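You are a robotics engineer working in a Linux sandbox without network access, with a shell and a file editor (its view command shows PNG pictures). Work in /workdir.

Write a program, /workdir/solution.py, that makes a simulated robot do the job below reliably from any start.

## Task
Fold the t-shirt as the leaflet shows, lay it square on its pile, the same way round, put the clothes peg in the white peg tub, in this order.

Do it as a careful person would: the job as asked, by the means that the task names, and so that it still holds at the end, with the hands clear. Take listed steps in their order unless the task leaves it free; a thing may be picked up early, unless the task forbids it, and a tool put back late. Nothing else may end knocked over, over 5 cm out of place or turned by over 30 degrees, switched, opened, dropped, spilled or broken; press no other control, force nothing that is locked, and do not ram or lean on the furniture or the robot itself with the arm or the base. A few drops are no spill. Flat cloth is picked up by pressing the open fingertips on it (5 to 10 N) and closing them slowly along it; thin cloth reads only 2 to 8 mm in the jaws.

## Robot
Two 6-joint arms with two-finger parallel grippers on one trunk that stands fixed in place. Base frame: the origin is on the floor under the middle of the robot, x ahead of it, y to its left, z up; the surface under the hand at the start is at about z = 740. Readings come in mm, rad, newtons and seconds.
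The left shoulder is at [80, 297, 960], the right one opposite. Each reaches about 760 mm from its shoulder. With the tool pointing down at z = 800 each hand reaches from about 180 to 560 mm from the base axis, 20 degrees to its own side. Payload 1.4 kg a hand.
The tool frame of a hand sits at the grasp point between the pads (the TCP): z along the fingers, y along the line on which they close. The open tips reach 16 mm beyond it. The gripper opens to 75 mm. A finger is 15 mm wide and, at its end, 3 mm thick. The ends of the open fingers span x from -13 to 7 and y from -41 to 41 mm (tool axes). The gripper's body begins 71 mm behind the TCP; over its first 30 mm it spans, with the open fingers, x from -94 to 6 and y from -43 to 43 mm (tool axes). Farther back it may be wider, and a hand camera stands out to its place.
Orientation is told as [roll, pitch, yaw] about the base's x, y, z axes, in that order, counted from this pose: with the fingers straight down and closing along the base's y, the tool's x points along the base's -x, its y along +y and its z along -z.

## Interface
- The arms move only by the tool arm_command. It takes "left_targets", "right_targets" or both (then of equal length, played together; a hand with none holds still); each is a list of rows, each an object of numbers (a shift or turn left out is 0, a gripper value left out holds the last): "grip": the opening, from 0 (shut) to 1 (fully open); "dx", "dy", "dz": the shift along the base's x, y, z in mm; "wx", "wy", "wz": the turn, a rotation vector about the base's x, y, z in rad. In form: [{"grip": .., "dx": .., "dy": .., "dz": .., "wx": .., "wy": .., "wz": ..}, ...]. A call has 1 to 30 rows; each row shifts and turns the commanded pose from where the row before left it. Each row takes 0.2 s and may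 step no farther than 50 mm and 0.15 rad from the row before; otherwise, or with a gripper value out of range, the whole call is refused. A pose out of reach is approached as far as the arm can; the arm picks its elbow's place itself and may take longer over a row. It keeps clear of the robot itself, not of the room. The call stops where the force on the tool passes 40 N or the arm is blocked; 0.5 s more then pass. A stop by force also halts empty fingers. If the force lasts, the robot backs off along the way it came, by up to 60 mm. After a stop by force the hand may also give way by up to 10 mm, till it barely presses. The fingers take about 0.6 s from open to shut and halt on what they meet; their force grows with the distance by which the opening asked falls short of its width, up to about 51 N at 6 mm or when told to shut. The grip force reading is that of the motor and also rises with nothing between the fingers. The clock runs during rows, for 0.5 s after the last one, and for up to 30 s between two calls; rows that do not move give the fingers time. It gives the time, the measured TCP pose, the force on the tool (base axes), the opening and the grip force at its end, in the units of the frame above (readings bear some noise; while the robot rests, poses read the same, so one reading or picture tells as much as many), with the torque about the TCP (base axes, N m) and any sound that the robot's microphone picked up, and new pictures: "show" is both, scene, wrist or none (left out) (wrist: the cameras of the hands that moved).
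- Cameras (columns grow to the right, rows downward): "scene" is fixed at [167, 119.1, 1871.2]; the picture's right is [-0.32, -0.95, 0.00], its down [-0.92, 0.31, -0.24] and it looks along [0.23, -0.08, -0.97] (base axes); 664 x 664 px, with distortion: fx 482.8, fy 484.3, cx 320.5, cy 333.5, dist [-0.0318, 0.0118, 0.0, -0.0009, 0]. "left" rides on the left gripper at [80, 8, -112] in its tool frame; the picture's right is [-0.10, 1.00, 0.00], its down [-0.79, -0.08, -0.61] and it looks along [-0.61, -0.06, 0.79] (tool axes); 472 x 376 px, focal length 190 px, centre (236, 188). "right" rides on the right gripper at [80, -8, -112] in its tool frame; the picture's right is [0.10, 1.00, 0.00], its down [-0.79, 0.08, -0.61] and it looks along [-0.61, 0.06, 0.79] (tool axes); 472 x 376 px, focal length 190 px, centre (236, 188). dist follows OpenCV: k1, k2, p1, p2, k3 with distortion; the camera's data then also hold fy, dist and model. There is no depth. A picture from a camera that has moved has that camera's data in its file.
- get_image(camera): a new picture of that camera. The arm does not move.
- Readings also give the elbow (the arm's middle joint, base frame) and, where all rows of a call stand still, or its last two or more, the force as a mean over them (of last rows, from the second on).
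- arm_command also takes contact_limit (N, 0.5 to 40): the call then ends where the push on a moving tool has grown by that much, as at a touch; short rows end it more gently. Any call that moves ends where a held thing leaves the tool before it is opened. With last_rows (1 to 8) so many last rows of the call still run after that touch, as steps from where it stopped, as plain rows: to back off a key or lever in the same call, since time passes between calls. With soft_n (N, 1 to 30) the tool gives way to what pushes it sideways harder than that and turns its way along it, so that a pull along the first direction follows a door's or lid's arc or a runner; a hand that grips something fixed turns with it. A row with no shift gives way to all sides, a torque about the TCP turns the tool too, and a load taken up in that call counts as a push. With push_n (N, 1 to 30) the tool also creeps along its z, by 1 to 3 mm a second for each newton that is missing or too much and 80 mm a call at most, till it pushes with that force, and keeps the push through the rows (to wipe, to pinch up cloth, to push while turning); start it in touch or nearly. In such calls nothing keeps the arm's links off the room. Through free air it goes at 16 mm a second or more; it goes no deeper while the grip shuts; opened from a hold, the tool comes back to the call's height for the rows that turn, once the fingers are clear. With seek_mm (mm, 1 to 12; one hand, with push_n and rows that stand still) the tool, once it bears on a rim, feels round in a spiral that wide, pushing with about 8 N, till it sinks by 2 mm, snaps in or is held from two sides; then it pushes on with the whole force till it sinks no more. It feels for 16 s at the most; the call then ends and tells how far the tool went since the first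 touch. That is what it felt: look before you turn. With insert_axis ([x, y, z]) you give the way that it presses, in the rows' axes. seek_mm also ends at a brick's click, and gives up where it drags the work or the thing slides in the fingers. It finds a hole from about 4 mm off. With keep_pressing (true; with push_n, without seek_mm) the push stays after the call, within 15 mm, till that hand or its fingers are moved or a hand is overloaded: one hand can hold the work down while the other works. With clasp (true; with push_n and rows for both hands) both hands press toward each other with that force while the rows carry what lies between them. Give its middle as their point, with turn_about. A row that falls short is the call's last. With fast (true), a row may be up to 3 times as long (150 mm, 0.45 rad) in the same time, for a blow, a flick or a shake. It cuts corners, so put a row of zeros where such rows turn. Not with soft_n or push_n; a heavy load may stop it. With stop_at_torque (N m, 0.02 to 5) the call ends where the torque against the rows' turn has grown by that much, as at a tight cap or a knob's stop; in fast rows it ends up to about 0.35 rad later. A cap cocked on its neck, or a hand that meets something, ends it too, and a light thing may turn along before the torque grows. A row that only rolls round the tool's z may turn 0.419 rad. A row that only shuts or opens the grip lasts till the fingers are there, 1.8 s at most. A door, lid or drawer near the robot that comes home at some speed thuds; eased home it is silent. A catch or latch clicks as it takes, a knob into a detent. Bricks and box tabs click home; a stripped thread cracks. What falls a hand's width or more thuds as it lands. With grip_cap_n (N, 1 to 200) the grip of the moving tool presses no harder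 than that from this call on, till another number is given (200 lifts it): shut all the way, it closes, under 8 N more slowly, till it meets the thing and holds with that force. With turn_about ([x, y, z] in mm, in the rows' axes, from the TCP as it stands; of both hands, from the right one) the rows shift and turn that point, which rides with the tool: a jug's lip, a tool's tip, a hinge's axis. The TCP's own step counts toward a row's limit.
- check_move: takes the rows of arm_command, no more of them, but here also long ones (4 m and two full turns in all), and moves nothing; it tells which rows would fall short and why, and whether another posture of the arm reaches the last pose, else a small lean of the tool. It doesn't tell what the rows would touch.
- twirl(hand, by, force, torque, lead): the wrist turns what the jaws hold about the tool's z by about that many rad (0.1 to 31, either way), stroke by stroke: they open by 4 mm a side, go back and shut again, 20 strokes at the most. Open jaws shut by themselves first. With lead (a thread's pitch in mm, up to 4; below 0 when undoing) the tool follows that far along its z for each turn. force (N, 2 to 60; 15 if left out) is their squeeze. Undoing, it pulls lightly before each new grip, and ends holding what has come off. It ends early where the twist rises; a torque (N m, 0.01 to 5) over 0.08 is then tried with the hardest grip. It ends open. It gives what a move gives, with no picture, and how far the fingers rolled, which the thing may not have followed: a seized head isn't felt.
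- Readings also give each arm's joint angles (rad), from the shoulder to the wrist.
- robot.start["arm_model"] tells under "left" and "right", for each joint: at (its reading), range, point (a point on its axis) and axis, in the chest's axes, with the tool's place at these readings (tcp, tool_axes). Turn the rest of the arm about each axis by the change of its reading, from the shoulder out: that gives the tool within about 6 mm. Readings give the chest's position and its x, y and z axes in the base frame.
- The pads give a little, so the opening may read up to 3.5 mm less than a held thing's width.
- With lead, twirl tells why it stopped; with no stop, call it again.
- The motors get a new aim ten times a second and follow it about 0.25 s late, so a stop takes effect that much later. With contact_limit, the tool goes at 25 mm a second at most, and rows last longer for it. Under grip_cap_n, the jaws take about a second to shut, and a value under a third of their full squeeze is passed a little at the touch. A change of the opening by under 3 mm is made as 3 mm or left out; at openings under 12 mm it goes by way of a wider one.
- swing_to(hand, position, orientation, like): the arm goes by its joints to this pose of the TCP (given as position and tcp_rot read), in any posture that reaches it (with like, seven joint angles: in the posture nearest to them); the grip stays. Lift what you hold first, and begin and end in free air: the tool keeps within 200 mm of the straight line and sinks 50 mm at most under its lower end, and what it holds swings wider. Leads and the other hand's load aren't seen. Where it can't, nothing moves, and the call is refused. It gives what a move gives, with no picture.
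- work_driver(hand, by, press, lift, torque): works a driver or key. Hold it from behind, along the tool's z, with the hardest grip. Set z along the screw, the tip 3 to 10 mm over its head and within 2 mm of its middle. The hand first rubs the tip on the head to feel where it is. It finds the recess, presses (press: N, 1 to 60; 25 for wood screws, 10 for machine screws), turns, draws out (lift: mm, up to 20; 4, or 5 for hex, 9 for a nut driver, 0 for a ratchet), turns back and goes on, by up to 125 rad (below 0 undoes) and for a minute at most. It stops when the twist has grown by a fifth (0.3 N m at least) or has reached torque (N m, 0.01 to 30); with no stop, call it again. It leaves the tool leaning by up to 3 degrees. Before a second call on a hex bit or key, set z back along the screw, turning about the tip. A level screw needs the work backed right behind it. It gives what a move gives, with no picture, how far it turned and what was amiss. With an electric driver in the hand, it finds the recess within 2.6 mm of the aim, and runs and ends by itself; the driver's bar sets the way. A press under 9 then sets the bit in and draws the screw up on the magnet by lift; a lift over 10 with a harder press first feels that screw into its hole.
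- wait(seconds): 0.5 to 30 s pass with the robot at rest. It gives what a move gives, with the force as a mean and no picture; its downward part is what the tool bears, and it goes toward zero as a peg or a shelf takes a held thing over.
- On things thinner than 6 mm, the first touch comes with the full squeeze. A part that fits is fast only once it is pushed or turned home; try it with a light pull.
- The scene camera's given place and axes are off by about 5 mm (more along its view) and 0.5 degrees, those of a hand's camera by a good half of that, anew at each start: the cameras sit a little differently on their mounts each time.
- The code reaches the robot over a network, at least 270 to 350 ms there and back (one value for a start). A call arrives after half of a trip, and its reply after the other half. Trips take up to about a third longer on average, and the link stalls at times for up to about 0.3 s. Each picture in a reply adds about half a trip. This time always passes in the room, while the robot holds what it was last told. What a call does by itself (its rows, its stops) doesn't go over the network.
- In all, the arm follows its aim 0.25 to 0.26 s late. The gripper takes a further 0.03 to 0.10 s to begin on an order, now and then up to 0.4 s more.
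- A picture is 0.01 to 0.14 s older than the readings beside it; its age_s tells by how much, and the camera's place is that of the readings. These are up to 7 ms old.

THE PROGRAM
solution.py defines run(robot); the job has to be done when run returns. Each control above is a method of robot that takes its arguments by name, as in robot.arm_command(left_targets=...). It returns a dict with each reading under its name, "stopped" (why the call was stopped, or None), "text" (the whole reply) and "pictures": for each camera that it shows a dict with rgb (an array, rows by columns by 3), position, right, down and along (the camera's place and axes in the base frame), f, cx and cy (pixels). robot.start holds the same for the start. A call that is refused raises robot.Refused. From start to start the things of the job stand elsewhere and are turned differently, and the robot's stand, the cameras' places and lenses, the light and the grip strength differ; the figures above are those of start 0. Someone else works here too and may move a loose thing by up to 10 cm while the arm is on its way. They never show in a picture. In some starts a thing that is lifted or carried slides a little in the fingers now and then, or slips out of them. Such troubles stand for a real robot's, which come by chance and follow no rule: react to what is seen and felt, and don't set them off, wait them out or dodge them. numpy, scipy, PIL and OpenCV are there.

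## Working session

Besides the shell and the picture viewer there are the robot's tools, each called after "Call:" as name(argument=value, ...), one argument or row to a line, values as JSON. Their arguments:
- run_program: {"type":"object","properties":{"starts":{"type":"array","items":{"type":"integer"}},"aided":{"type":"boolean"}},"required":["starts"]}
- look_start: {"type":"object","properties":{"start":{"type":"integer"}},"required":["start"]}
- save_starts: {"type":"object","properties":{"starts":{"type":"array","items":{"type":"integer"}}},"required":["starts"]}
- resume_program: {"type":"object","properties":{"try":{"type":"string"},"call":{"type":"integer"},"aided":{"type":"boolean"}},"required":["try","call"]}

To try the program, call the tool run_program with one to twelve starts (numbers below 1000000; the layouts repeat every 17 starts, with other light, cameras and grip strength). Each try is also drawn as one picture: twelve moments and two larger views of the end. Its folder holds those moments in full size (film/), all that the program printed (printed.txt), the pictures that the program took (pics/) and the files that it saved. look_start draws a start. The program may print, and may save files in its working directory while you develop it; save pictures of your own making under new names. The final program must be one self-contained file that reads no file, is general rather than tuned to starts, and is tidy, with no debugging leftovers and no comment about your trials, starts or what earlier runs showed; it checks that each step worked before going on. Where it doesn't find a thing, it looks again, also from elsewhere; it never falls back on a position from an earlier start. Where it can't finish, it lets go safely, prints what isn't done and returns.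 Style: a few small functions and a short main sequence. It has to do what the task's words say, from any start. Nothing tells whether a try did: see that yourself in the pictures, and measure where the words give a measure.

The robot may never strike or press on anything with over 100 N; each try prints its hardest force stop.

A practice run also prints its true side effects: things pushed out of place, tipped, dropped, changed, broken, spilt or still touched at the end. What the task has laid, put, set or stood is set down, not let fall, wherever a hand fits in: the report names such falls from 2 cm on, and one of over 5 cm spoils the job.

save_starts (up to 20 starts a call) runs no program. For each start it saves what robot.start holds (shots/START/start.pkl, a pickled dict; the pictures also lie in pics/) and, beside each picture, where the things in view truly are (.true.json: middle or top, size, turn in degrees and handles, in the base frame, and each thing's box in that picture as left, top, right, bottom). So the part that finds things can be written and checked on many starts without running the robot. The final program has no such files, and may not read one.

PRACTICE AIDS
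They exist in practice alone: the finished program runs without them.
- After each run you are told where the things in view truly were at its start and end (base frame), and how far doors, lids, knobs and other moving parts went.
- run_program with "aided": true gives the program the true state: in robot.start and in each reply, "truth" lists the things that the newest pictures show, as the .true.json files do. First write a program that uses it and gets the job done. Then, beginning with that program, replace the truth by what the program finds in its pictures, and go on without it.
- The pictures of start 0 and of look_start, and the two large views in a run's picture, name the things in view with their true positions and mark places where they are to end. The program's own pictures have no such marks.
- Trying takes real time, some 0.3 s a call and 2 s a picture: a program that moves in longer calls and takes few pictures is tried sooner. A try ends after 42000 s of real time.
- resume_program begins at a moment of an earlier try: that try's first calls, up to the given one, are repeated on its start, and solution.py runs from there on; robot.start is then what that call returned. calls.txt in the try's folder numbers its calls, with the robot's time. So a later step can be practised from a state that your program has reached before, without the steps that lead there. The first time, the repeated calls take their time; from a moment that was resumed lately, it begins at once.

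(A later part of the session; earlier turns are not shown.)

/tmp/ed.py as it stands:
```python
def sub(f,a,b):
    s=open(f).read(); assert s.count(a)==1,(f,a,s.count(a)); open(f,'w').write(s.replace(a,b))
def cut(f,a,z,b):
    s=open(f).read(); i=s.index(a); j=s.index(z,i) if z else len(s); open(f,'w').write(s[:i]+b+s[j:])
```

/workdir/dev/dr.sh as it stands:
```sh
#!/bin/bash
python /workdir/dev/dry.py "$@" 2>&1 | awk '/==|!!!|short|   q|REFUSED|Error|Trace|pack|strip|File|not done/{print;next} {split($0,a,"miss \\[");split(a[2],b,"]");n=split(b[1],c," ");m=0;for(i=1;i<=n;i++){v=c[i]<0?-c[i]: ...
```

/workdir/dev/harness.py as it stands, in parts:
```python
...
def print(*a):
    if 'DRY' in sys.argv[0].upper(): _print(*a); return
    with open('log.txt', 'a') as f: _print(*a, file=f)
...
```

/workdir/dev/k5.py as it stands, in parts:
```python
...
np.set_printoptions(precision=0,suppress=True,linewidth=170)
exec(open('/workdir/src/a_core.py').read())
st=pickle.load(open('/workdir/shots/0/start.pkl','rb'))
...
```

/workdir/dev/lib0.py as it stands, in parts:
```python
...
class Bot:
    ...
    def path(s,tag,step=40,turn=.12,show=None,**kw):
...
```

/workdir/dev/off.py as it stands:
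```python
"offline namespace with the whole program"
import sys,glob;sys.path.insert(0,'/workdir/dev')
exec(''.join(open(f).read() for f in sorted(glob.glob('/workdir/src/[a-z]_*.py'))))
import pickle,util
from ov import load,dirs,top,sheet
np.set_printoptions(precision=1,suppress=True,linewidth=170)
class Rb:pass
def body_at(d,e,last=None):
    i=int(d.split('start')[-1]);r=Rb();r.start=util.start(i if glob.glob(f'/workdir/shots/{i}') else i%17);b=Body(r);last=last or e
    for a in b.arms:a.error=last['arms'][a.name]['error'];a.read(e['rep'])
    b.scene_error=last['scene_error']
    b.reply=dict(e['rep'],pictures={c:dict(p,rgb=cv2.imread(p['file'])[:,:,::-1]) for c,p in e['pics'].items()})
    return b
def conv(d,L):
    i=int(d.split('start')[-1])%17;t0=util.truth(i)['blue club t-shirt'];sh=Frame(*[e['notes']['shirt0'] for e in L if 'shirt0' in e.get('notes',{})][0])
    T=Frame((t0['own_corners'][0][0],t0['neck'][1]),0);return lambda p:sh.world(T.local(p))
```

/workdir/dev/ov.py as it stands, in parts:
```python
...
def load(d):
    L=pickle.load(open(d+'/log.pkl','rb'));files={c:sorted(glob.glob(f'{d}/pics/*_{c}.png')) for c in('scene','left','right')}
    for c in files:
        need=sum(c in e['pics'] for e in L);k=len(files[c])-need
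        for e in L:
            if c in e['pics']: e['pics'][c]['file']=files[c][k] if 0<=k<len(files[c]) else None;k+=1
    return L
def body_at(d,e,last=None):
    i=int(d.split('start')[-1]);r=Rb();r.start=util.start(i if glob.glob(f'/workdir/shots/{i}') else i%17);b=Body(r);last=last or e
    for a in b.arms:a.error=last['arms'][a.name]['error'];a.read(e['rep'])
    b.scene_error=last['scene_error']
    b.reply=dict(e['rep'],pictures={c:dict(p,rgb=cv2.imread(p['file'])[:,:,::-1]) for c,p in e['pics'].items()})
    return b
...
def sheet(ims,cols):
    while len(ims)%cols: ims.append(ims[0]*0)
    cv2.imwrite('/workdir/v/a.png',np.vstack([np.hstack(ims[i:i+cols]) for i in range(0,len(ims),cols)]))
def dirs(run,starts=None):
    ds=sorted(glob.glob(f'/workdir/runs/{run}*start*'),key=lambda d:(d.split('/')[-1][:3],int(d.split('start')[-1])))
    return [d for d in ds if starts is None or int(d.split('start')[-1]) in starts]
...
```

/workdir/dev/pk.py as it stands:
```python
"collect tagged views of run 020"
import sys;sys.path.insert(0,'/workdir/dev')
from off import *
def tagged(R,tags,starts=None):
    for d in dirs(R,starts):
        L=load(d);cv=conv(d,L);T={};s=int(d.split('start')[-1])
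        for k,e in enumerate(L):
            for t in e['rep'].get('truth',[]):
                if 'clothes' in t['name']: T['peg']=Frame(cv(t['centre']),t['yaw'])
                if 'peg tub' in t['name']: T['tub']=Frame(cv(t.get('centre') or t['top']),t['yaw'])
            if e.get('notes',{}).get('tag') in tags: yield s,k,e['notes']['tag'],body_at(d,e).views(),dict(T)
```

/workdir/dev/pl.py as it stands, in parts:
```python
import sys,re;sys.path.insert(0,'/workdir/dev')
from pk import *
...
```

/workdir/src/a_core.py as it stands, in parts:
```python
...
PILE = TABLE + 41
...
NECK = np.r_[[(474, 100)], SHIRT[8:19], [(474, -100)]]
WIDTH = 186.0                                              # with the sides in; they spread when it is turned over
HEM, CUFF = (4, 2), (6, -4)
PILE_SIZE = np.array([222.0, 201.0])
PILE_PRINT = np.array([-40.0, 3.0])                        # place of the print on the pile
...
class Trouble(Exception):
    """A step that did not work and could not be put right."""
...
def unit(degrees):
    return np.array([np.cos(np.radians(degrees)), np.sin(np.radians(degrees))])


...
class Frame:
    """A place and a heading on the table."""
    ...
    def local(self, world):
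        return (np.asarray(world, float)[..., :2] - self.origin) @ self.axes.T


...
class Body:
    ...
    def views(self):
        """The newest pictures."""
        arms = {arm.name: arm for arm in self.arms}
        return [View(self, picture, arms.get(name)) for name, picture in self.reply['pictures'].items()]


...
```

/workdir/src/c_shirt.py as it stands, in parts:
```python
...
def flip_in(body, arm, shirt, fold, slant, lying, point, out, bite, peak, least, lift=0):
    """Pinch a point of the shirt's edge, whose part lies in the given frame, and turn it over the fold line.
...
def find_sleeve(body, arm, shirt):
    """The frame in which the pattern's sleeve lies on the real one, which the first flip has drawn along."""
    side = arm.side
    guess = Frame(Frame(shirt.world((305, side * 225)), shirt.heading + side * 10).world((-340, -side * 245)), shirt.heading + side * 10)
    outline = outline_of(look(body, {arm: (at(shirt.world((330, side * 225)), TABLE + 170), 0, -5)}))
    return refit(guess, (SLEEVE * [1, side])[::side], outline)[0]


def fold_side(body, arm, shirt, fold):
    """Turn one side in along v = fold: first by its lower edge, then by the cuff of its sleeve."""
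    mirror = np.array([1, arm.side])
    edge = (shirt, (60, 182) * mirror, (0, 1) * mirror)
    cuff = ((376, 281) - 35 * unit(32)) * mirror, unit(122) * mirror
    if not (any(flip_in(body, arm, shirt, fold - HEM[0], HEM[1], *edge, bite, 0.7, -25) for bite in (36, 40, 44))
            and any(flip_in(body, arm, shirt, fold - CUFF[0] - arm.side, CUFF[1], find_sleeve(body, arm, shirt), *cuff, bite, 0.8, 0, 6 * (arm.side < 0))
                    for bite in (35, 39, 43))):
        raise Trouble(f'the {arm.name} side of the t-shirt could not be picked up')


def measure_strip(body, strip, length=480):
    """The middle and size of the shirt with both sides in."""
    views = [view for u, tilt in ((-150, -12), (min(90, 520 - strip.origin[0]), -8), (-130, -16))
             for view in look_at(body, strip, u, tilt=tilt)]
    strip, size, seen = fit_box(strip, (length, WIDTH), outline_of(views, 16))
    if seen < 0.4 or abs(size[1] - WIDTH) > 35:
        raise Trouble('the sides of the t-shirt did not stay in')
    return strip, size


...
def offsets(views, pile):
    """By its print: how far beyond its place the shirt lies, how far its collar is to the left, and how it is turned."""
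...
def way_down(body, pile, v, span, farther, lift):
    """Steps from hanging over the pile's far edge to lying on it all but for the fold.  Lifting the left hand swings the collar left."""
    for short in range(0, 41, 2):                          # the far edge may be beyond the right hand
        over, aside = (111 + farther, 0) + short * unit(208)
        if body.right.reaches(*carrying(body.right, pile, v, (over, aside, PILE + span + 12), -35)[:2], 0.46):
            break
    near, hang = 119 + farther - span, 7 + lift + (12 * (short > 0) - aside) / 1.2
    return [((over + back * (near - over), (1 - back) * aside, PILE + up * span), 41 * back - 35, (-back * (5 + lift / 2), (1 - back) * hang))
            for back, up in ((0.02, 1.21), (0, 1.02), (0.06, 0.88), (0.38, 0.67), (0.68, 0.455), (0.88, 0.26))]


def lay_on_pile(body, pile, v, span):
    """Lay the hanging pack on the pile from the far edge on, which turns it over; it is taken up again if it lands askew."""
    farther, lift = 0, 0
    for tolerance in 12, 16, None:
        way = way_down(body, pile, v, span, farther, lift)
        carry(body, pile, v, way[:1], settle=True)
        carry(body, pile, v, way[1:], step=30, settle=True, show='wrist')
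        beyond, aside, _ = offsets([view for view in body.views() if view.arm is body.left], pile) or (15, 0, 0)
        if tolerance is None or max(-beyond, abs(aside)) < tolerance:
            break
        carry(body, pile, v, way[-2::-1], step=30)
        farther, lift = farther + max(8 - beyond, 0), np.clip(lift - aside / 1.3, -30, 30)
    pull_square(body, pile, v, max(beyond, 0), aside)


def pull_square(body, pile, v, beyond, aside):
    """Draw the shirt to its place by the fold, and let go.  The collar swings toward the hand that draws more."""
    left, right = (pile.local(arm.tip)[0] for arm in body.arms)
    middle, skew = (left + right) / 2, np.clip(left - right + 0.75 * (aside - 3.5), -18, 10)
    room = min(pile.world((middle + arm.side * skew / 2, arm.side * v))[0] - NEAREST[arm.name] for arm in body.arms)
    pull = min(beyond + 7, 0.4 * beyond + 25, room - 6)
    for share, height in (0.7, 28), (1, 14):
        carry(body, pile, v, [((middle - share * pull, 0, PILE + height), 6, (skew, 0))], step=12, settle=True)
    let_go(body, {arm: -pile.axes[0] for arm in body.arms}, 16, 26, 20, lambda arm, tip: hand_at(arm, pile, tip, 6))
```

```bash
cd /workdir; cat dev/pl.py | head -30; python - <<'E' 2>&1 | grep -v WARN
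import sys;sys.path.insert(0,'/workdir/dev')
from pk import *
ims=[]
for s in 1006,1016:
  d=f'runs/030_start{s}';L=load(d);pile=Frame(*[e['notes']['pilefit'] for e in L if 'pilefit' in e.get('notes',{})][0][:2])
  k0=[k for k,e in enumerate(L) if 'offsets' in e.get('notes',{})][0]
  for k in range(k0,k0+4):
    e=L[k];v=[v for v in body_at(d,e).views() if v.arm is not None and v.arm.name=='left'][0]
    print(s,k+1,e['who'],[np.r_[pile.local(e['arms'][a]['tip']),e['arms'][a]['tip'][2]-PILE].round() for a in ('left','right')],'cam',pile.local(v.place).round(),round(v.place[2]-PILE),offsets([v],pile))
    im=cv2.cvtColor(np.uint8(v.rgb),cv2.COLOR_RGB2BGR);cv2.putText(im,f"{s} {k+1} {e['who']}",(3,18),0,.6,(0,0,255),2);ims.append(im)
sheet(ims,4)
E
```

```text
import sys,re;sys.path.insert(0,'/workdir/dev')
from pk import *
X=[]
for R in sys.argv[1:]:
  for d in dirs(R):
    L=load(d);N=lambda t:[k for k,e in enumerate(L) if t in e.get('notes',{})]
    if not N('pile'): continue
    pile=Frame(*L[N('pilefit')[0]]['notes']['pilefit'][:2]);true=Frame(*L[N('pile')[0]]['notes']['pile']);cv=conv(d,L)
    k=[k for k in N('offsets') if L[k]['who']=='carry'][-1];off=L[k]['notes']['offsets'];fin=L[N('offsets')[-1]]['notes']['offsets']
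    H=lambda e:np.array([np.r_[pile.local(e['arms'][n]['tip']),e['arms'][n]['tip'][2]-PILE] for n in('left','right')])
    a,b=H(L[k]),H(L[k+2]);size=L[N('pack')[-1]]['notes']['pack'][2]
    t=[t for t in L[N('pile')[0]]['rep']['truth'] if 'club' in t['name']][0];c=true.local([cv(p) for p in t['corners']]);neck=true.local(cv(t['neck']));near=c[c[:,0]<0];far=c[c[:,0]>0]
    X.append([off[0],a[:,0].mean(),b[:,0].mean(),size[0],fin[0],neck[0],near[:,0].mean(),off[1],off[2],b[0,0]-b[1,0]-(a[0,0]-a[1,0]),b[:,1].mean(),fin[1],neck[1],far[:,1].mean(),near[:,1].mean(),true.local(pile.origin)[0],true.local(pile.origin)[1],pile.origin[1]])
    print(d[-12:].replace('start',''),' '.join(f'{x:5.0f}' for x in X[-1]))
X=np.array(X);names='beyond h0 h1 len fin neck near aside ang dskew hv finv neckv farv nearv fitu fitv py'.split();print('       ',' '.join(f'{n:>5s}' for n in names));print('mean   ',' '.join(f'{x:5.0f}' for x in X.mean(0)));print('sd     ',' '.join(f'{x:5.1f}' for x in X.std(0)))
V=dict(zip(names,X.T));V['mid']=(V['neck']+V['near']-4)/2-V['fitu'];V['farp']=V['farv']-V['fitv']
def reg(y,*xs):
    A=np.c_[[V[x]-V[x].mean() for x in xs]].T;w=np.linalg.lstsq(A,V[y]-V[y].mean(),rcond=None)[0];print(y,round(V[y].mean(),1),'sd',round(V[y].std(),1),dict(zip(xs,w.round(2).tolist())),'res',round((V[y]-V[y].mean()-A@w).std(),1))
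reg('mid','h1');reg('mid','h1','beyond');reg('mid','h1','beyond','len');reg('mid','h1','beyond','h0');reg('fin','h1','beyond');reg('fin','h1','beyond','h0')
reg('farp','aside');reg('farp','aside','dskew');reg('farp','aside','dskew','ang');reg('farp','finv');reg('farp','aside','dskew','py')
1006 98 carry [array([-66.,  75.,  60.]), array([-59., -78.,  53.])] cam [-76.   6.] 199 (np.float64(22.35736030512872), np.float64(1.42655765059446), np.float64(6.0))
1006 99 carry [array([-84.,  78.,  33.]), array([-76., -72.,  39.])] cam [-81.   8.] 172 (np.float64(4.1575165090519235), np.float64(1.8926908455698062), np.float64(4.0))
1006 100 carry [array([-90.,  76.,  21.]), array([-82., -73.,  27.])] cam [-85.   6.] 159 (np.float64(-0.33701884582291797), np.float64(4.8125811225821735), np.float64(6.0))
1006 101 let_go [array([-127.,   88.,   81.]), array([-119.,  -79.,   91.])] cam [-119.   15.] 217 (np.float64(-15.023200193302493), np.float64(-5.060733259432162), np.float64(4.0))
1016 83 carry [array([-57.,  72.,  52.]), array([-51., -81.,  43.])] cam [-63.   6.] 192 (np.float64(19.399180975876533), np.float64(-9.674798031437238), np.float64(0.0))
1016 84 carry [array([-78.,  74.,  31.]), array([-64., -76.,  38.])] cam [-73.   7.] 170 (np.float64(2.7805652984100035), np.float64(-7.422773838702247), np.float64(0.0))
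1016 85 carry [array([-86.,  75.,  18.]), array([-70., -76.,  22.])] cam [-81.   8.] 158 (np.float64(-0.3518152787491964), np.float64(-7.70286480264798), np.float64(-2.0))
1016 86 let_go [array([-112.,   97.,   94.]), array([-98., -77.,  94.])] cam [-108.   20.] 226 (np.float64(1.4175341754667592), np.float64(-13.629027347572453), np.float64(-2.0))
```

View /workdir/v/a.png

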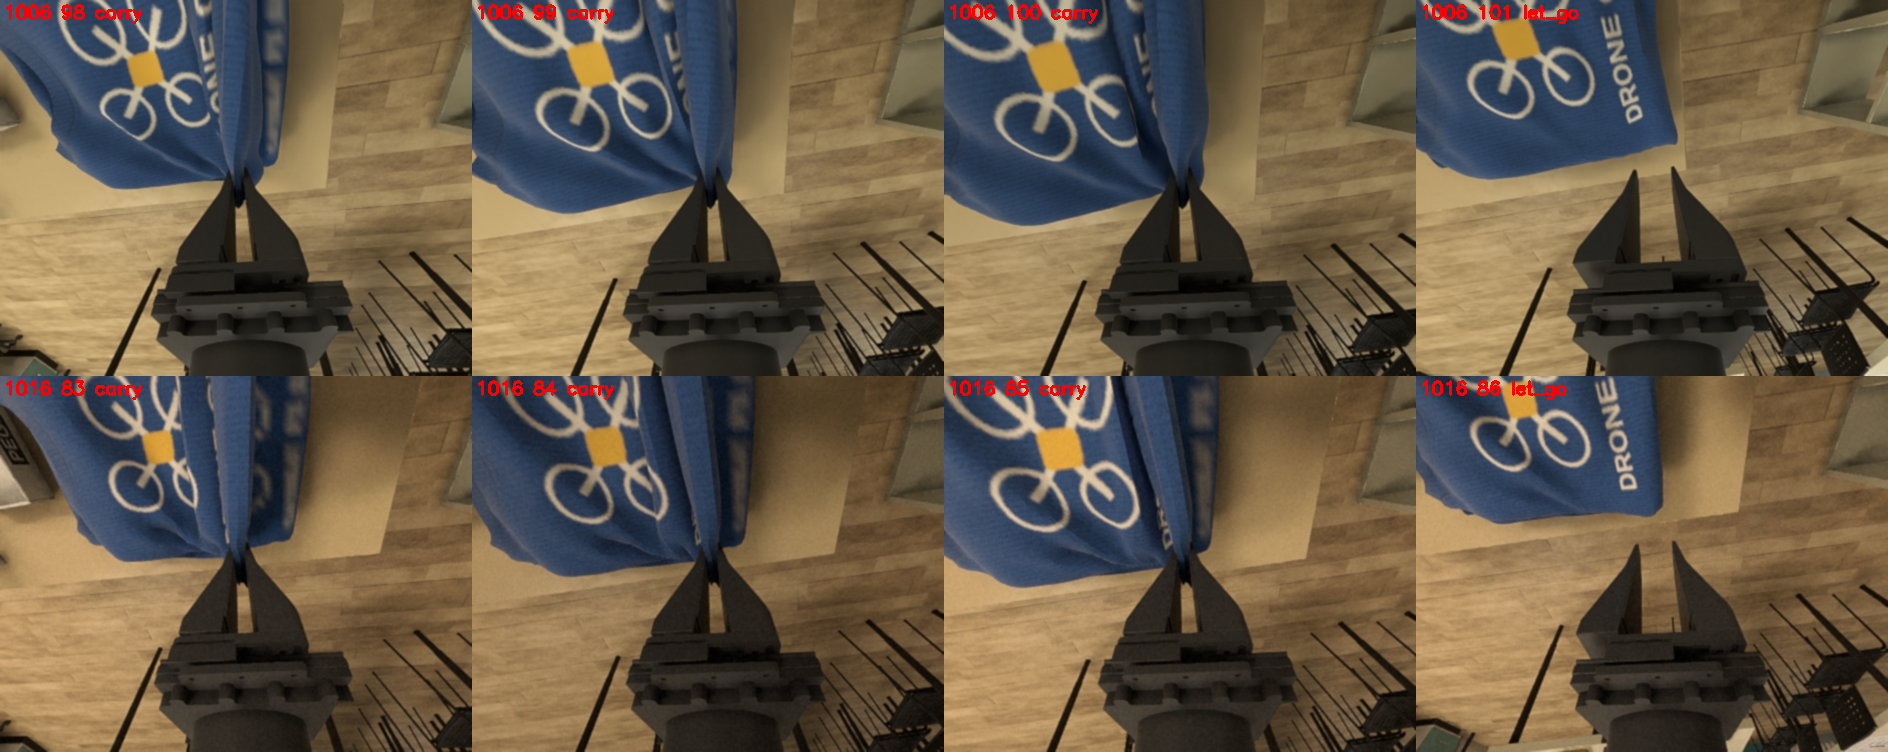

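```bash
cd /workdir; cat > dev/lg2.py <<'E'
import sys,re;sys.path.insert(0,'/workdir/dev')
from pk import *
X=[]
for R in sys.argv[1:]:
  for d in dirs(R):
    L=load(d);N=lambda t:[k for k,e in enumerate(L) if t in e.get('notes',{})]
    if not N('pile'): continue
    pile=Frame(*L[N('pilefit')[0]]['notes']['pilefit'][:2]);true=Frame(*L[N('pile')[0]]['notes']['pile']);cv=conv(d,L)
    k=[k for k in N('offsets') if L[k]['who']=='carry'][-1];off=L[k]['notes']['offsets'];fin=L[N('offsets')[-1]]['notes']['offsets']
    H=lambda e:np.array([np.r_[pile.local(e['arms'][n]['tip']),e['arms'][n]['tip'][2]-PILE] for n in('left','right')])
    def tr(e):
        t=[t for t in e['rep'].get('truth',[]) if 'club' in t['name']]
        return pile.local(cv(t[0]['neck']))[0] if t and 'neck' in t[0] else np.nan
    def of(e):
        o=offsets([v for v in body_at(d,e).views() if v.arm is not None and v.arm.name=='left'],pile);return o[0] if o else np.nan
    t=[t for t in L[N('pile')[0]]['rep']['truth'] if 'club' in t['name']][0];c=pile.local([cv(p) for p in t['corners']])
    e=L[k+2]
    X.append([off[0],of(L[k+1]),of(e),fin[0],tr(L[k]),tr(L[k+1]),tr(e),tr(L[k+3]),c[c[:,0]<0,0].mean(),H(L[k])[:,0].mean(),H(L[k+1])[:,0].mean(),H(e)[:,0].mean(),H(e)[:,2].mean(),e['rep']['left_gripper_width'],e['rep']['right_gripper_width'],pile.origin[0]])
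    print(d[-12:].replace('start','').replace('s/','').rjust(8),' '.join(f'{x:4.0f}' for x in X[-1]))
X=np.array(X);names='p0 p1 p2 fin n0 n1 n2 n3 near h0 h1 h2 z2 wl wr px'.split();print(' '*8,' '.join(f'{n:>4s}' for n in names));print('mean    ',' '.join(f'{x:4.0f}' for x in np.nanmean(X,0)));print('sd      ',' '.join(f'{x:4.1f}' for x in np.nanstd(X,0)))
pickle.dump(dict(zip(names,X.T)),open('/workdir/dev/lg2.pkl','wb'))
E
python dev/lg2.py 021 022 030 2>&1 | grep -v WARN
```

```text
 021_103   33   12    4    6  134  133  129  127 -115  -57  -82  -92   18    6    7  353
 021_104   42   13    2    7  130  125  120  120 -115  -53  -84  -95   19    6    7  322
 021_105   43   15    3   -8  128  122  113  103 -136  -60  -89 -104   21    7    7  376
 021_108   22    5   -0    3  128  120  117  116 -110  -56  -72  -79   23    7    6  308
 021_109   23   10    1    4  132  127  124  124 -110  -55  -73  -81   19    7    7  367
 021_110   22   10    6    4  134  127  125  125 -104  -53  -70  -77   20    4    7  376
 021_112   26   14   11    7  134  130  128  125 -110  -56  -73  -82   20    5    7  316
 021_114   25   10   -1    1  132  127  123  122 -112  -57  -74  -86   18    7    7  352
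 021_115   31    9    6    7  132  124  122  122 -112  -57  -81  -89   19    6    7  376
 021_116   23    8    3    6  128  119  117  118 -108  -51  -69  -76   18    7    7  317
 022_104   55   25   12   12  137  128  124  123 -117  -54  -83  -96   19    7    7  321
 022_107   22   10    4    7  132  127  122  124 -114  -55  -74  -81   20    7    7  308
 022_108   26    7    4    2  132  124  121  121 -107  -55  -75  -84   21    7    4  306
 022_117   26   12    6    9  130  124  122  121 -110  -53  -72  -83   23    5    7  318
 022_119   28   13  nan    5  130  126  123  121 -120  -54  -78  -86   19    7    6  326
 022_120   33   10   -1   -0  134  129  123  121 -125  -55  -79  -91   22    6    4  351
 022_123   31    8   -1    5  134  129  125  124 -123  -56  -80  -92   21    7    7  364
 022_127   32    7    3   -1  132  127  125  123 -128  -57  -83  -93   18    7    6  379
 022_128   35    8    0   -2  134  127  122  115 -123  -56  -83  -91   18    5    6  366
 022_130   31   10    1    6  131  123  118  116 -117  -54  -78  -89   19    7    7  373
 022_133   25   16   10   12  129  128  126  125 -107  -56  -75  -82   21    5    5  321
 022_135   47    9   -9  -14  137  125  108  103 -133  -58  -93 -109   19    4    6  352
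 30_1003   44   16    7    4  132  127  123  111 -118  -51  -78  -90   21    6    5  330
 30_1004   34   13    2   -6  141  127  120  112 -127  -54  -78  -87   21    6    6  350
 30_1005   32   14    2    3  133  127  123  121 -117  -58  -84  -93   19    7    7  319
 30_1006   22    4   -0  -21  102  104  103   93 -145  -62  -80  -86   24    8    7  371
 30_1007   14    5   -1    2  130  126  125  122 -108  -50  -64  -69   19    7    6  359
 30_1008   41   17    9    5  134  125  123  116 -116  -51  -77  -87   21    7    5  315
 30_1009   20    4   -1    2  127  114  111  112 -117  -59  -78  -84   23    8    7  312
 30_1010   25   10    5   -5  139  132  130  116 -124  -55  -74  -81   20    8    7  363
 30_1013   23    7    4   10  131  125  124  123 -110  -51  -70  -78   21    6    7  318
 30_1016   19    3   -0    6  123  115  114  113 -113  -54  -71  -78   20    8    7  381
 30_1017   19    5    1    4  125  119  117  115 -116  -54  -71  -78   23    7    6  321
 30_1018   39   10    2    4  134  125  120  116 -119  -52  -79  -89   18    7    7  315
           p0   p1   p2  fin   n0   n1   n2   n3 near   h0   h1   h2   z2   wl   wr   px
mean       30   10    3    3  131  125  121  118 -117  -55  -77  -86   20    6    6  341
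sd        9.1  4.4  4.0  6.6  6.1  5.4  5.7  7.2  8.8  2.8  5.9  7.9  1.7  1.0  0.8 25.5
```

```bash
cd /workdir; python - <<'E'
import sys; sys.path.insert(0,'dev')
from ed import *
f='src/c_shirt.py'
sub('src/a_core.py',"HEM, CUFF = (4, 2), (6, -4)\n","")
sub('src/a_core.py',"# with the sides in; they spread when it is turned over","# with the sides in")
cut(f,"def fold_side(","def measure_strip",'''def fold_side(body, arm, shirt, fold):
    """Turn one side in along v = fold: first by its lower edge, then by the cuff of its sleeve.

    Hem and shoulder are folded a little narrower than the middle, since they spread when the shirt is turned over.
    """
    mirror = np.array([1, arm.side])
    edge = (shirt, (60, 182) * mirror, (0, 1) * mirror)
    cuff = ((376, 281) - 35 * unit(32)) * mirror, unit(122) * mirror
    if not (any(flip_in(body, arm, shirt, fold - 3, 1.5, *edge, bite, 0.7, -25) for bite in (36, 40, 44))
            and any(flip_in(body, arm, shirt, fold - 6 - 3 * arm.side, -3, find_sleeve(body, arm, shirt), *cuff, bite, 0.8, 0, 6 * (arm.side < 0))
                    for bite in (35, 39, 43))):
        raise Trouble(f'the {arm.name} side of the t-shirt could not be picked up')


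''')
sub(f,"span, 7 + lift","span, 12 + lift")
sub(f,"for tolerance in 12, 16, None","for tolerance in 14, 17, None")
sub(f,"min(beyond + 7, 0.4 * beyond + 25, room - 6)","min(beyond + 5, 0.4 * beyond + 22, room - 6)")
E
python dev/build.py h2 x10; timeout 550 dev/dr.sh 1006 1009 | tail -12; python -c "print([(s,s%17) for s in range(2006,2023)])"
```

```text
   q peg set (np.float64(406.80216495359264), np.float64(8.675177236411637), np.float64(-179.99092056256077)) [406.8   8.7 761.4] tub (632.0, 454.0, -82.0)
   q peg set (np.float64(640.4946483944801), np.float64(451.9680833301418), np.float64(-82.97258592416141)) [634.1 451.2 762.4] tub (632.0, 454.0, -82.0)
== time 337.0
== start 1009
   strip [412.8  80.7] 0.0 [480.7 197.5]
   strip [524.7  10.5] -0.0 [482.  197.3]
   pack [451.7  11.4] 0.1 [229.7 197.4]
184 swivel    t=186.8 T=71711 l tip [445.4  14.6 737.4] miss [ -6.3   3.2 -10.6] F [0, 0, 0] w 75.0 0 
   pack [361.6  16.1] -17.1 [228.  197.3]
   q peg set (np.float64(407.18144546694754), np.float64(8.141431816635203), np.float64(-179.9937979685074)) [407.2   8.2 761.1] tub (533.0, 503.0, -107.0)
   q peg set (np.float64(537.4557761612723), np.float64(498.18876783683237), np.float64(-106.98402164941875)) [533.5 499.4 763.4] tub (533.0, 503.0, -107.0)
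== time 334.00000000000006
[(2006, 0), (2007, 1), (2008, 2), (2009, 3), (2010, 4), (2011, 5), (2012, 6), (2013, 7), (2014, 8), (2015, 9), (2016, 10), (2017, 11), (2018, 12), (2019, 13), (2020, 14), (2021, 15), (2022, 16)]
```

Call:
run_program(
  starts=[2007,2008,2009,2012,2013,2014,2015,2017,2018,2019,2020,2022],
  aided=false,
)

```text
start 2007: the program ran to its end; ended at 357 s after 125 calls; force stops 0; side effects: none; picture: runs/031_start2007/film.png
truly, at the start (base frame, mm): blue club t-shirt middle [434.0, -70.0, 742.0], its own corners (two of the hem, then the upper outer ends) [[174.0, -252.0, 742.0], [174.0, 112.0, 743.0], [561.0, 205.0, 743.0], [561.0, -345.0, 743.0]], the middle of its top edge [658.0, -70.0, 742.0], 100% lying open; clothes peg middle [291.0, -291.0, 748.0], turned 9.0 degrees; white peg tub top [597.0, 289.0, 744.0], turned -90.0 degrees; folded blue t-shirt middle [363.0, 326.0, 771.0], turned -76.0 degrees; folded blue t-shirt middle [377.0, 328.0, 750.0], turned -79.0 degrees; field tray middle [315.0, -497.0, 755.0], turned -90.0 degrees; peg tub middle [597.0, 289.0, 756.0], turned -90.0 degrees; landing cloth middle [547.0, -481.0, 769.0], its own corners [[525.0, -463.0, 767.0], [570.0, -583.0, 745.0], [479.0, -380.0, 766.0], [564.0, -422.0, 740.0]], 16% lying open
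truly, at the end (base frame, mm): blue club t-shirt middle [352.0, 324.0, 794.0], its own corners (two of the hem, then the upper outer ends) [[434.0, 416.0, 786.0], [442.0, 297.0, 785.0], [431.0, 354.0, 797.0], [389.0, 287.0, 799.0]], the middle of its top edge [482.0, 344.0, 782.0], 30% lying open; clothes peg middle [591.0, 295.0, 752.0], turned -92.0 degrees; white peg tub top [597.0, 289.0, 744.0], turned -90.0 degrees; field tray middle [315.0, -497.0, 755.0], turned -90.0 degrees; folded blue t-shirt middle [363.0, 326.0, 771.0], turned -76.0 degrees; folded blue t-shirt middle [377.0, 328.0, 750.0], turned -79.0 degrees; landing cloth middle [547.0, -481.0, 769.0], its own corners [[525.0, -463.0, 767.0], [570.0, -583.0, 745.0], [479.0, -380.0, 766.0], [564.0, -422.0, 740.0]], 16% lying open

start 2008: the program ran to its end; ended at 359 s after 129 calls; force stops 0; side effects: none; picture: runs/031_start2008/film.png
truly, at the start (base frame, mm): blue club t-shirt middle [434.0, -20.0, 742.0], its own corners (two of the hem, then the upper outer ends) [[174.0, -202.0, 742.0], [174.0, 162.0, 743.0], [561.0, 255.0, 743.0], [561.0, -295.0, 743.0]], the middle of its top edge [658.0, -20.0, 742.0], 100% lying open; clothes peg middle [386.0, -232.0, 748.0], turned 17.0 degrees; white peg tub top [566.0, 408.0, 744.0], turned -66.0 degrees; folded blue t-shirt middle [323.0, 381.0, 771.0], turned -100.0 degrees; folded blue t-shirt middle [331.0, 365.0, 750.0], turned -102.0 degrees; field tray middle [315.0, -447.0, 755.0], turned -90.0 degrees; landing cloth middle [547.0, -431.0, 769.0], its own corners [[525.0, -413.0, 767.0], [570.0, -533.0, 745.0], [479.0, -330.0, 766.0], [564.0, -372.0, 740.0]], 16% lying open
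truly, at the end (base frame, mm): blue club t-shirt middle [312.0, 379.0, 795.0], its own corners (two of the hem, then the upper outer ends) [[413.0, 424.0, 787.0], [379.0, 321.0, 792.0], [382.0, 422.0, 810.0], [358.0, 327.0, 802.0]], the middle of its top edge [440.0, 344.0, 781.0], 29% lying open; clothes peg middle [557.0, 406.0, 752.0], turned -65.0 degrees; white peg tub top [564.0, 407.0, 744.0], turned -66.0 degrees; folded blue t-shirt middle [323.0, 381.0, 771.0], turned -100.0 degrees; field tray middle [315.0, -447.0, 755.0], turned -90.0 degrees; folded blue t-shirt middle [331.0, 365.0, 750.0], turned -102.0 degrees; landing cloth middle [547.0, -431.0, 769.0], its own corners [[525.0, -413.0, 767.0], [570.0, -533.0, 745.0], [479.0, -330.0, 766.0], [564.0, -372.0, 740.0]], 16% lying open; peg tub middle [564.0, 407.0, 756.0], turned -66.0 degrees

start 2009: the program ran to its end; ended at 387 s after 134 calls; force stops 0; side effects: none; picture: runs/031_start2009/film.png
truly, at the start (base frame, mm): blue club t-shirt middle [484.0, 80.0, 742.0], its own corners (two of the hem, then the upper outer ends) [[224.0, -102.0, 742.0], [224.0, 262.0, 743.0], [611.0, 355.0, 743.0], [611.0, -195.0, 743.0]], the middle of its top edge [708.0, 80.0, 742.0], 100% lying open; clothes peg middle [397.0, -182.0, 748.0], turned -24.0 degrees; white peg tub top [632.0, 454.0, 744.0], turned -82.0 degrees; field tray middle [365.0, -347.0, 755.0], turned -90.0 degrees; folded blue t-shirt middle [375.0, 496.0, 771.0], turned -92.0 degrees; folded blue t-shirt middle [384.0, 486.0, 750.0], turned -95.0 degrees; landing cloth middle [597.0, -331.0, 769.0], its own corners [[575.0, -313.0, 767.0], [620.0, -433.0, 745.0], [529.0, -230.0, 766.0], [614.0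, -272.0, 740.0]], 16% lying open
truly, at the end (base frame, mm): blue club t-shirt middle [367.0, 491.0, 796.0], its own corners (two of the hem, then the upper outer ends) [[446.0, 536.0, 783.0], [453.0, 425.0, 785.0], [442.0, 521.0, 802.0], [392.0, 456.0, 786.0]], the middle of its top edge [497.0, 492.0, 779.0], 28% lying open; clothes peg middle [643.0, 457.0, 752.0], turned 97.0 degrees; white peg tub top [632.0, 454.0, 744.0], turned -82.0 degrees; folded blue t-shirt middle [375.0, 496.0, 771.0], turned -92.0 degrees; folded blue t-shirt middle [384.0, 486.0, 750.0], turned -95.0 degrees; field tray middle [365.0, -347.0, 755.0], turned -90.0 degrees

start 2012: the program ran to its end; ended at 401 s after 135 calls; force stops 0; side effects: none; picture: runs/031_start2012/film.png
truly, at the start (base frame, mm): blue club t-shirt middle [434.0, 80.0, 742.0], its own corners (two of the hem, then the upper outer ends) [[174.0, -102.0, 742.0], [174.0, 262.0, 743.0], [561.0, 355.0, 743.0], [561.0, -195.0, 743.0]], the middle of its top edge [658.0, 80.0, 742.0], 100% lying open; clothes peg middle [346.0, -184.0, 748.0], turned 1.0 degrees; white peg tub top [533.0, 503.0, 744.0], turned -107.0 degrees; folded blue t-shirt middle [309.0, 500.0, 771.0], turned -88.0 degrees; folded blue t-shirt middle [319.0, 494.0, 750.0], turned -90.0 degrees; field tray middle [315.0, -347.0, 755.0], turned -90.0 degrees; peg tub middle [533.0, 503.0, 756.0], turned -107.0 degrees; landing cloth middle [547.0, -331.0, 769.0], its own corners [[525.0, -313.0, 767.0], [570.0, -433.0, 745.0], [479.0, -230.0, 766.0], [564.0, -272.0, 740.0]], 16% lying open
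truly, at the end (base frame, mm): blue club t-shirt middle [298.0, 499.0, 795.0], its own corners (two of the hem, then the upper outer ends) [[390.0, 544.0, 787.0], [389.0, 456.0, 786.0], [348.0, 560.0, 818.0], [335.0, 448.0, 802.0]], the middle of its top edge [424.0, 515.0, 784.0], 26% lying open; clothes peg middle [543.0, 493.0, 752.0], turned 75.0 degrees; white peg tub top [533.0, 503.0, 744.0], turned -107.0 degrees; folded blue t-shirt middle [309.0, 500.0, 771.0], turned -88.0 degrees; folded blue t-shirt middle [319.0, 494.0, 750.0], turned -90.0 degrees; field tray middle [315.0, -347.0, 755.0], turned -90.0 degrees; peg tub middle [533.0, 503.0, 756.0], turned -107.0 degrees; landing cloth middle [547.0, -331.0, 769.0], its own corners [[525.0, -313.0, 767.0], [570.0, -433.0, 745.0], [479.0, -230.0, 766.0], [564.0, -272.0, 740.0]], 16% lying open

start 2013: the program ran to its end; ended at 347 s after 124 calls; force stops 0; side effects: none; picture: runs/031_start2013/film.png
truly, at the start (base frame, mm): blue club t-shirt middle [434.0, -120.0, 742.0], its own corners (two of the hem, then the upper outer ends) [[174.0, -302.0, 742.0], [174.0, 62.0, 743.0], [561.0, 155.0, 743.0], [561.0, -395.0, 743.0]], the middle of its top edge [658.0, -120.0, 742.0], 100% lying open; clothes peg middle [346.0, -375.0, 748.0], turned -15.0 degrees; white peg tub top [602.0, 287.0, 744.0], turned -93.0 degrees; folded blue t-shirt middle [374.0, 308.0, 771.0], turned -89.0 degrees; folded blue t-shirt middle [383.0, 301.0, 750.0], turned -91.0 degrees; field tray middle [315.0, -547.0, 755.0], turned -90.0 degrees; landing cloth middle [547.0, -531.0, 769.0], its own corners [[525.0, -513.0, 767.0], [570.0, -633.0, 745.0], [479.0, -430.0, 766.0], [564.0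, -472.0, 740.0]], 16% lying open
truly, at the end (base frame, mm): blue club t-shirt middle [368.0, 309.0, 795.0], its own corners (two of the hem, then the upper outer ends) [[459.0, 357.0, 796.0], [435.0, 271.0, 798.0], [428.0, 354.0, 803.0], [401.0, 237.0, 793.0]], the middle of its top edge [497.0, 302.0, 778.0], 28% lying open; clothes peg middle [612.0, 290.0, 752.0], turned -90.0 degrees; white peg tub top [602.0, 287.0, 744.0], turned -93.0 degrees; field tray middle [315.0, -547.0, 755.0], turned -90.0 degrees; folded blue t-shirt middle [374.0, 308.0, 771.0], turned -89.0 degrees; folded blue t-shirt middle [383.0, 301.0, 750.0], turned -91.0 degrees; landing cloth middle [547.0, -531.0, 769.0], its own corners [[525.0, -513.0, 767.0], [570.0, -633.0, 745.0], [479.0, -430.0, 766.0], [564.0, -472.0, 740.0]], 16% lying open

start 2014: the program ran to its end; ended at 362 s after 125 calls; force stops 0; side effects: none; picture: runs/031_start2014/film.png
truly, at the start (base frame, mm): blue club t-shirt middle [434.0, -70.0, 742.0], its own corners (two of the hem, then the upper outer ends) [[174.0, -252.0, 742.0], [174.0, 112.0, 743.0], [561.0, 205.0, 743.0], [561.0, -345.0, 743.0]], the middle of its top edge [658.0, -70.0, 742.0], 100% lying open; clothes peg middle [333.0, -308.0, 748.0], turned 8.0 degrees; white peg tub top [597.0, 306.0, 744.0], turned -83.0 degrees; field tray middle [315.0, -497.0, 755.0], turned -90.0 degrees; landing cloth middle [547.0, -481.0, 769.0], its own corners [[525.0, -463.0, 767.0], [570.0, -583.0, 745.0], [479.0, -380.0, 766.0], [564.0, -422.0, 740.0]], 16% lying open; folded blue t-shirt middle [383.0, 349.0, 771.0], turned -88.0 degrees; folded blue t-shirt middle [392.0, 342.0, 750.0], turned -91.0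 degrees
truly, at the end (base frame, mm): blue club t-shirt middle [379.0, 349.0, 793.0], its own corners (two of the hem, then the upper outer ends) [[467.0, 424.0, 786.0], [473.0, 311.0, 792.0], [446.0, 392.0, 802.0], [425.0, 287.0, 792.0]], the middle of its top edge [508.0, 353.0, 775.0], 29% lying open; clothes peg middle [586.0, 310.0, 752.0], turned -87.0 degrees; white peg tub top [597.0, 306.0, 744.0], turned -83.0 degrees; field tray middle [315.0, -497.0, 755.0], turned -90.0 degrees; folded blue t-shirt middle [383.0, 349.0, 771.0], turned -88.0 degrees; folded blue t-shirt middle [392.0, 342.0, 750.0], turned -91.0 degrees; landing cloth middle [547.0, -481.0, 769.0], its own corners [[525.0, -463.0, 767.0], [570.0, -583.0, 745.0], [479.0, -380.0, 766.0], [564.0, -422.0, 740.0]], 16% lying open

start 2015: the program ran to its end; ended at 361 s after 123 calls; force stops 0; side effects: none; picture: runs/031_start2015/film.png
truly, at the start (base frame, mm): blue club t-shirt middle [434.0, -70.0, 742.0], its own corners (two of the hem, then the upper outer ends) [[174.0, -252.0, 742.0], [174.0, 112.0, 743.0], [561.0, 205.0, 743.0], [561.0, -345.0, 743.0]], the middle of its top edge [658.0, -70.0, 742.0], 100% lying open; clothes peg middle [323.0, -333.0, 748.0], turned -2.0 degrees; white peg tub top [588.0, 283.0, 744.0], turned -96.0 degrees; folded blue t-shirt middle [369.0, 339.0, 771.0], turned -84.0 degrees; folded blue t-shirt middle [383.0, 336.0, 750.0], turned -87.0 degrees; field tray middle [315.0, -497.0, 755.0], turned -90.0 degrees; landing cloth middle [547.0, -481.0, 769.0], its own corners [[525.0, -463.0, 767.0], [570.0, -583.0, 745.0], [479.0, -380.0, 766.0], [564.0, -422.0, 740.0]], 16% lying open
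truly, at the end (base frame, mm): blue club t-shirt middle [357.0, 337.0, 797.0], its own corners (two of the hem, then the upper outer ends) [[409.0, 408.0, 804.0], [424.0, 310.0, 801.0], [417.0, 391.0, 804.0], [404.0, 289.0, 810.0]], the middle of its top edge [487.0, 336.0, 783.0], 28% lying open; clothes peg middle [591.0, 287.0, 752.0], turned 82.0 degrees; white peg tub top [586.0, 283.0, 744.0], turned -96.0 degrees; field tray middle [315.0, -497.0, 755.0], turned -90.0 degrees; folded blue t-shirt middle [369.0, 339.0, 771.0], turned -84.0 degrees; folded blue t-shirt middle [383.0, 336.0, 750.0], turned -87.0 degrees; landing cloth middle [547.0, -481.0, 769.0], its own corners [[525.0, -463.0, 767.0], [570.0, -583.0, 745.0], [479.0, -380.0, 766.0], [564.0, -422.0, 740.0]], 16% lying open

start 2017: the program ran to its end; ended at 355 s after 124 calls; force stops 0; side effects: none; picture: runs/031_start2017/film.png
truly, at the start (base frame, mm): blue club t-shirt middle [434.0, -20.0, 742.0], its own corners (two of the hem, then the upper outer ends) [[174.0, -202.0, 742.0], [174.0, 162.0, 743.0], [561.0, 255.0, 743.0], [561.0, -295.0, 743.0]], the middle of its top edge [658.0, -20.0, 742.0], 100% lying open; clothes peg middle [399.0, -231.0, 748.0], turned -13.0 degrees; white peg tub top [587.0, 365.0, 744.0], turned -90.0 degrees; field tray middle [315.0, -447.0, 755.0], turned -90.0 degrees; folded blue t-shirt middle [378.0, 400.0, 771.0], turned -88.0 degrees; folded blue t-shirt middle [388.0, 393.0, 750.0], turned -91.0 degrees
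truly, at the end (base frame, mm): blue club t-shirt middle [378.0, 405.0, 794.0], its own corners (two of the hem, then the upper outer ends) [[466.0, 526.0, 797.0], [466.0, 358.0, 785.0], [439.0, 456.0, 802.0], [432.0, 368.0, 795.0]], the middle of its top edge [502.0, 407.0, 778.0], 30% lying open; clothes peg middle [589.0, 365.0, 752.0], turned 91.0 degrees; white peg tub top [587.0, 365.0, 744.0], turned -90.0 degrees; field tray middle [315.0, -447.0, 755.0], turned -90.0 degrees; folded blue t-shirt middle [378.0, 400.0, 771.0], turned -88.0 degrees; folded blue t-shirt middle [388.0, 393.0, 750.0], turned -91.0 degrees; landing cloth middle [547.0, -431.0, 769.0], its own corners [[525.0, -413.0, 767.0], [570.0, -533.0, 745.0], [479.0, -330.0, 766.0], [564.0, -372.0, 740.0]], 16% lying open; peg tub middle [587.0, 365.0, 756.0], turned -90.0 degrees

start 2018: the program ran to its end; ended at 363 s after 128 calls; force stops 0; side effects: none; picture: runs/031_start2018/film.png
truly, at the start (base frame, mm): blue club t-shirt middle [434.0, -120.0, 742.0], its own corners (two of the hem, then the upper outer ends) [[174.0, -302.0, 742.0], [174.0, 62.0, 743.0], [561.0, 155.0, 743.0], [561.0, -395.0, 743.0]], the middle of its top edge [658.0, -120.0, 742.0], 100% lying open; clothes peg middle [305.0, -345.0, 748.0], turned 8.0 degrees; white peg tub top [605.0, 261.0, 744.0], turned -87.0 degrees; folded blue t-shirt middle [360.0, 295.0, 771.0], turned -82.0 degrees; folded blue t-shirt middle [373.0, 295.0, 750.0], turned -84.0 degrees
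truly, at the end (base frame, mm): blue club t-shirt middle [346.0, 297.0, 796.0], its own corners (two of the hem, then the upper outer ends) [[440.0, 356.0, 786.0], [418.0, 244.0, 805.0], [396.0, 362.0, 811.0], [376.0, 242.0, 804.0]], the middle of its top edge [477.0, 308.0, 782.0], 27% lying open; clothes peg middle [592.0, 270.0, 752.0], turned -86.0 degrees; white peg tub top [603.0, 261.0, 744.0], turned -87.0 degrees; field tray middle [315.0, -547.0, 755.0], turned -90.0 degrees; folded blue t-shirt middle [359.0, 295.0, 771.0], turned -82.0 degrees; folded blue t-shirt middle [373.0, 295.0, 750.0], turned -84.0 degrees; landing cloth middle [547.0, -531.0, 769.0], its own corners [[525.0, -513.0, 767.0], [570.0, -633.0, 745.0], [479.0, -430.0, 766.0], [564.0, -472.0, 740.0]], 16% lying open

start 2019: the program ran to its end; ended at 361 s after 123 calls; force stops 0; side effects: none; picture: runs/031_start2019/film.png
truly, at the start (base frame, mm): blue club t-shirt middle [434.0, 30.0, 742.0], its own corners (two of the hem, then the upper outer ends) [[174.0, -152.0, 742.0], [174.0, 212.0, 743.0], [561.0, 305.0, 743.0], [561.0, -245.0, 743.0]], the middle of its top edge [658.0, 30.0, 742.0], 100% lying open; clothes peg middle [290.0, -190.0, 748.0], turned -1.0 degrees; white peg tub top [593.0, 421.0, 744.0], turned -88.0 degrees; folded blue t-shirt middle [378.0, 459.0, 771.0], turned -92.0 degrees; folded blue t-shirt middle [387.0, 449.0, 750.0], turned -94.0 degrees; peg tub middle [593.0, 421.0, 756.0], turned -88.0 degrees; field tray middle [315.0, -397.0, 755.0], turned -90.0 degrees
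truly, at the end (base frame, mm): blue club t-shirt middle [368.0, 456.0, 794.0], its own corners (two of the hem, then the upper outer ends) [[469.0, 489.0, 786.0], [464.0, 400.0, 787.0], [428.0, 503.0, 810.0], [377.0, 399.0, 791.0]], the middle of its top edge [496.0, 454.0, 781.0], 27% lying open; clothes peg middle [596.0, 422.0, 752.0], turned 90.0 degrees; white peg tub top [592.0, 421.0, 744.0], turned -88.0 degrees; field tray middle [315.0, -397.0, 755.0], turned -90.0 degrees; folded blue t-shirt middle [387.0, 449.0, 750.0], turned -94.0 degrees; landing cloth middle [547.0, -381.0, 769.0], its own corners [[525.0, -363.0, 767.0], [570.0, -483.0, 745.0], [479.0, -280.0, 766.0], [564.0, -322.0, 740.0]], 16% lying open; peg tub middle [592.0, 421.0, 756.0], turned -88.0 degrees

start 2020: the program ran to its end; ended at 364 s after 126 calls; force stops 0; side effects: none; picture: runs/031_start2020/film.png
truly, at the start (base frame, mm): blue club t-shirt middle [434.0, 80.0, 742.0], its own corners (two of the hem, then the upper outer ends) [[174.0, -102.0, 742.0], [174.0, 262.0, 743.0], [561.0, 355.0, 743.0], [561.0, -195.0, 743.0]], the middle of its top edge [658.0, 80.0, 742.0], 100% lying open; clothes peg middle [327.0, -169.0, 748.0], turned 9.0 degrees; white peg tub top [560.0, 517.0, 744.0], turned -87.0 degrees; folded blue t-shirt middle [333.0, 454.0, 771.0], turned -81.0 degrees; folded blue t-shirt middle [347.0, 455.0, 750.0], turned -84.0 degrees; field tray middle [315.0, -347.0, 755.0], turned -90.0 degrees; landing cloth middle [547.0, -331.0, 769.0], its own corners [[525.0, -313.0, 767.0], [570.0, -433.0, 745.0], [479.0, -230.0, 766.0], [564.0, -272.0, 740.0]], 16% lying open; peg tub middle [560.0, 517.0, 756.0], turned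 -87.0 degrees
truly, at the end (base frame, mm): blue club t-shirt middle [343.0, 459.0, 793.0], its own corners (two of the hem, then the upper outer ends) [[426.0, 570.0, 775.0], [456.0, 419.0, 787.0], [404.0, 500.0, 802.0], [400.0, 447.0, 787.0]], the middle of its top edge [459.0, 474.0, 774.0], 30% lying open; clothes peg middle [575.0, 519.0, 752.0], turned 95.0 degrees; white peg tub top [560.0, 517.0, 744.0], turned -87.0 degrees; folded blue t-shirt middle [333.0, 454.0, 771.0], turned -81.0 degrees; folded blue t-shirt middle [347.0, 455.0, 750.0], turned -84.0 degrees; field tray middle [315.0, -347.0, 755.0], turned -90.0 degrees; landing cloth middle [547.0, -331.0, 769.0], its own corners [[525.0, -313.0, 767.0], [570.0, -433.0, 745.0], [479.0, -230.0, 766.0], [564.0, -272.0, 740.0]], 16% lying open; peg tub middle [560.0, 517.0, 756.0], turned -87.0 degrees

start 2022: the program ran to its end; ended at 383 s after 133 calls; force stops 0; side effects: none; picture: runs/031_start2022/film.png
truly, at the start (base frame, mm): blue club t-shirt middle [434.0, -70.0, 742.0], its own corners (two of the hem, then the upper outer ends) [[174.0, -252.0, 742.0], [174.0, 112.0, 743.0], [561.0, 205.0, 743.0], [561.0, -345.0, 743.0]], the middle of its top edge [658.0, -70.0, 742.0], 100% lying open; clothes peg middle [341.0, -282.0, 748.0], turned 16.0 degrees; white peg tub top [587.0, 331.0, 744.0], turned -78.0 degrees; field tray middle [315.0, -497.0, 755.0], turned -90.0 degrees; folded blue t-shirt middle [359.0, 338.0, 771.0], turned -83.0 degrees; folded blue t-shirt middle [373.0, 336.0, 750.0], turned -85.0 degrees; landing cloth middle [547.0, -481.0, 769.0], its own corners [[525.0, -463.0, 767.0], [570.0, -583.0, 745.0], [479.0, -380.0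, 766.0], [564.0, -422.0, 740.0]], 16% lying open; peg tub middle [587.0, 331.0, 756.0], turned -78.0 degrees
truly, at the end (base frame, mm): blue club t-shirt middle [349.0, 337.0, 793.0], its own corners (two of the hem, then the upper outer ends) [[434.0, 418.0, 791.0], [421.0, 303.0, 798.0], [382.0, 398.0, 796.0], [416.0, 307.0, 794.0]], the middle of its top edge [482.0, 333.0, 780.0], 29% lying open; clothes peg middle [573.0, 335.0, 752.0], turned -82.0 degrees; white peg tub top [584.0, 331.0, 744.0], turned -78.0 degrees; field tray middle [315.0, -497.0, 755.0], turned -90.0 degrees; folded blue t-shirt middle [359.0, 338.0, 771.0], turned -83.0 degrees; folded blue t-shirt middle [373.0, 336.0, 750.0], turned -85.0 degrees; landing cloth middle [547.0, -481.0, 769.0], its own corners [[525.0, -463.0, 767.0], [570.0, -583.0, 745.0], [479.0, -380.0, 766.0], [564.0, -422.0, 740.0]], 16% lying open; peg tub middle [584.0, 331.0, 756.0], turned -78.0 degrees
```

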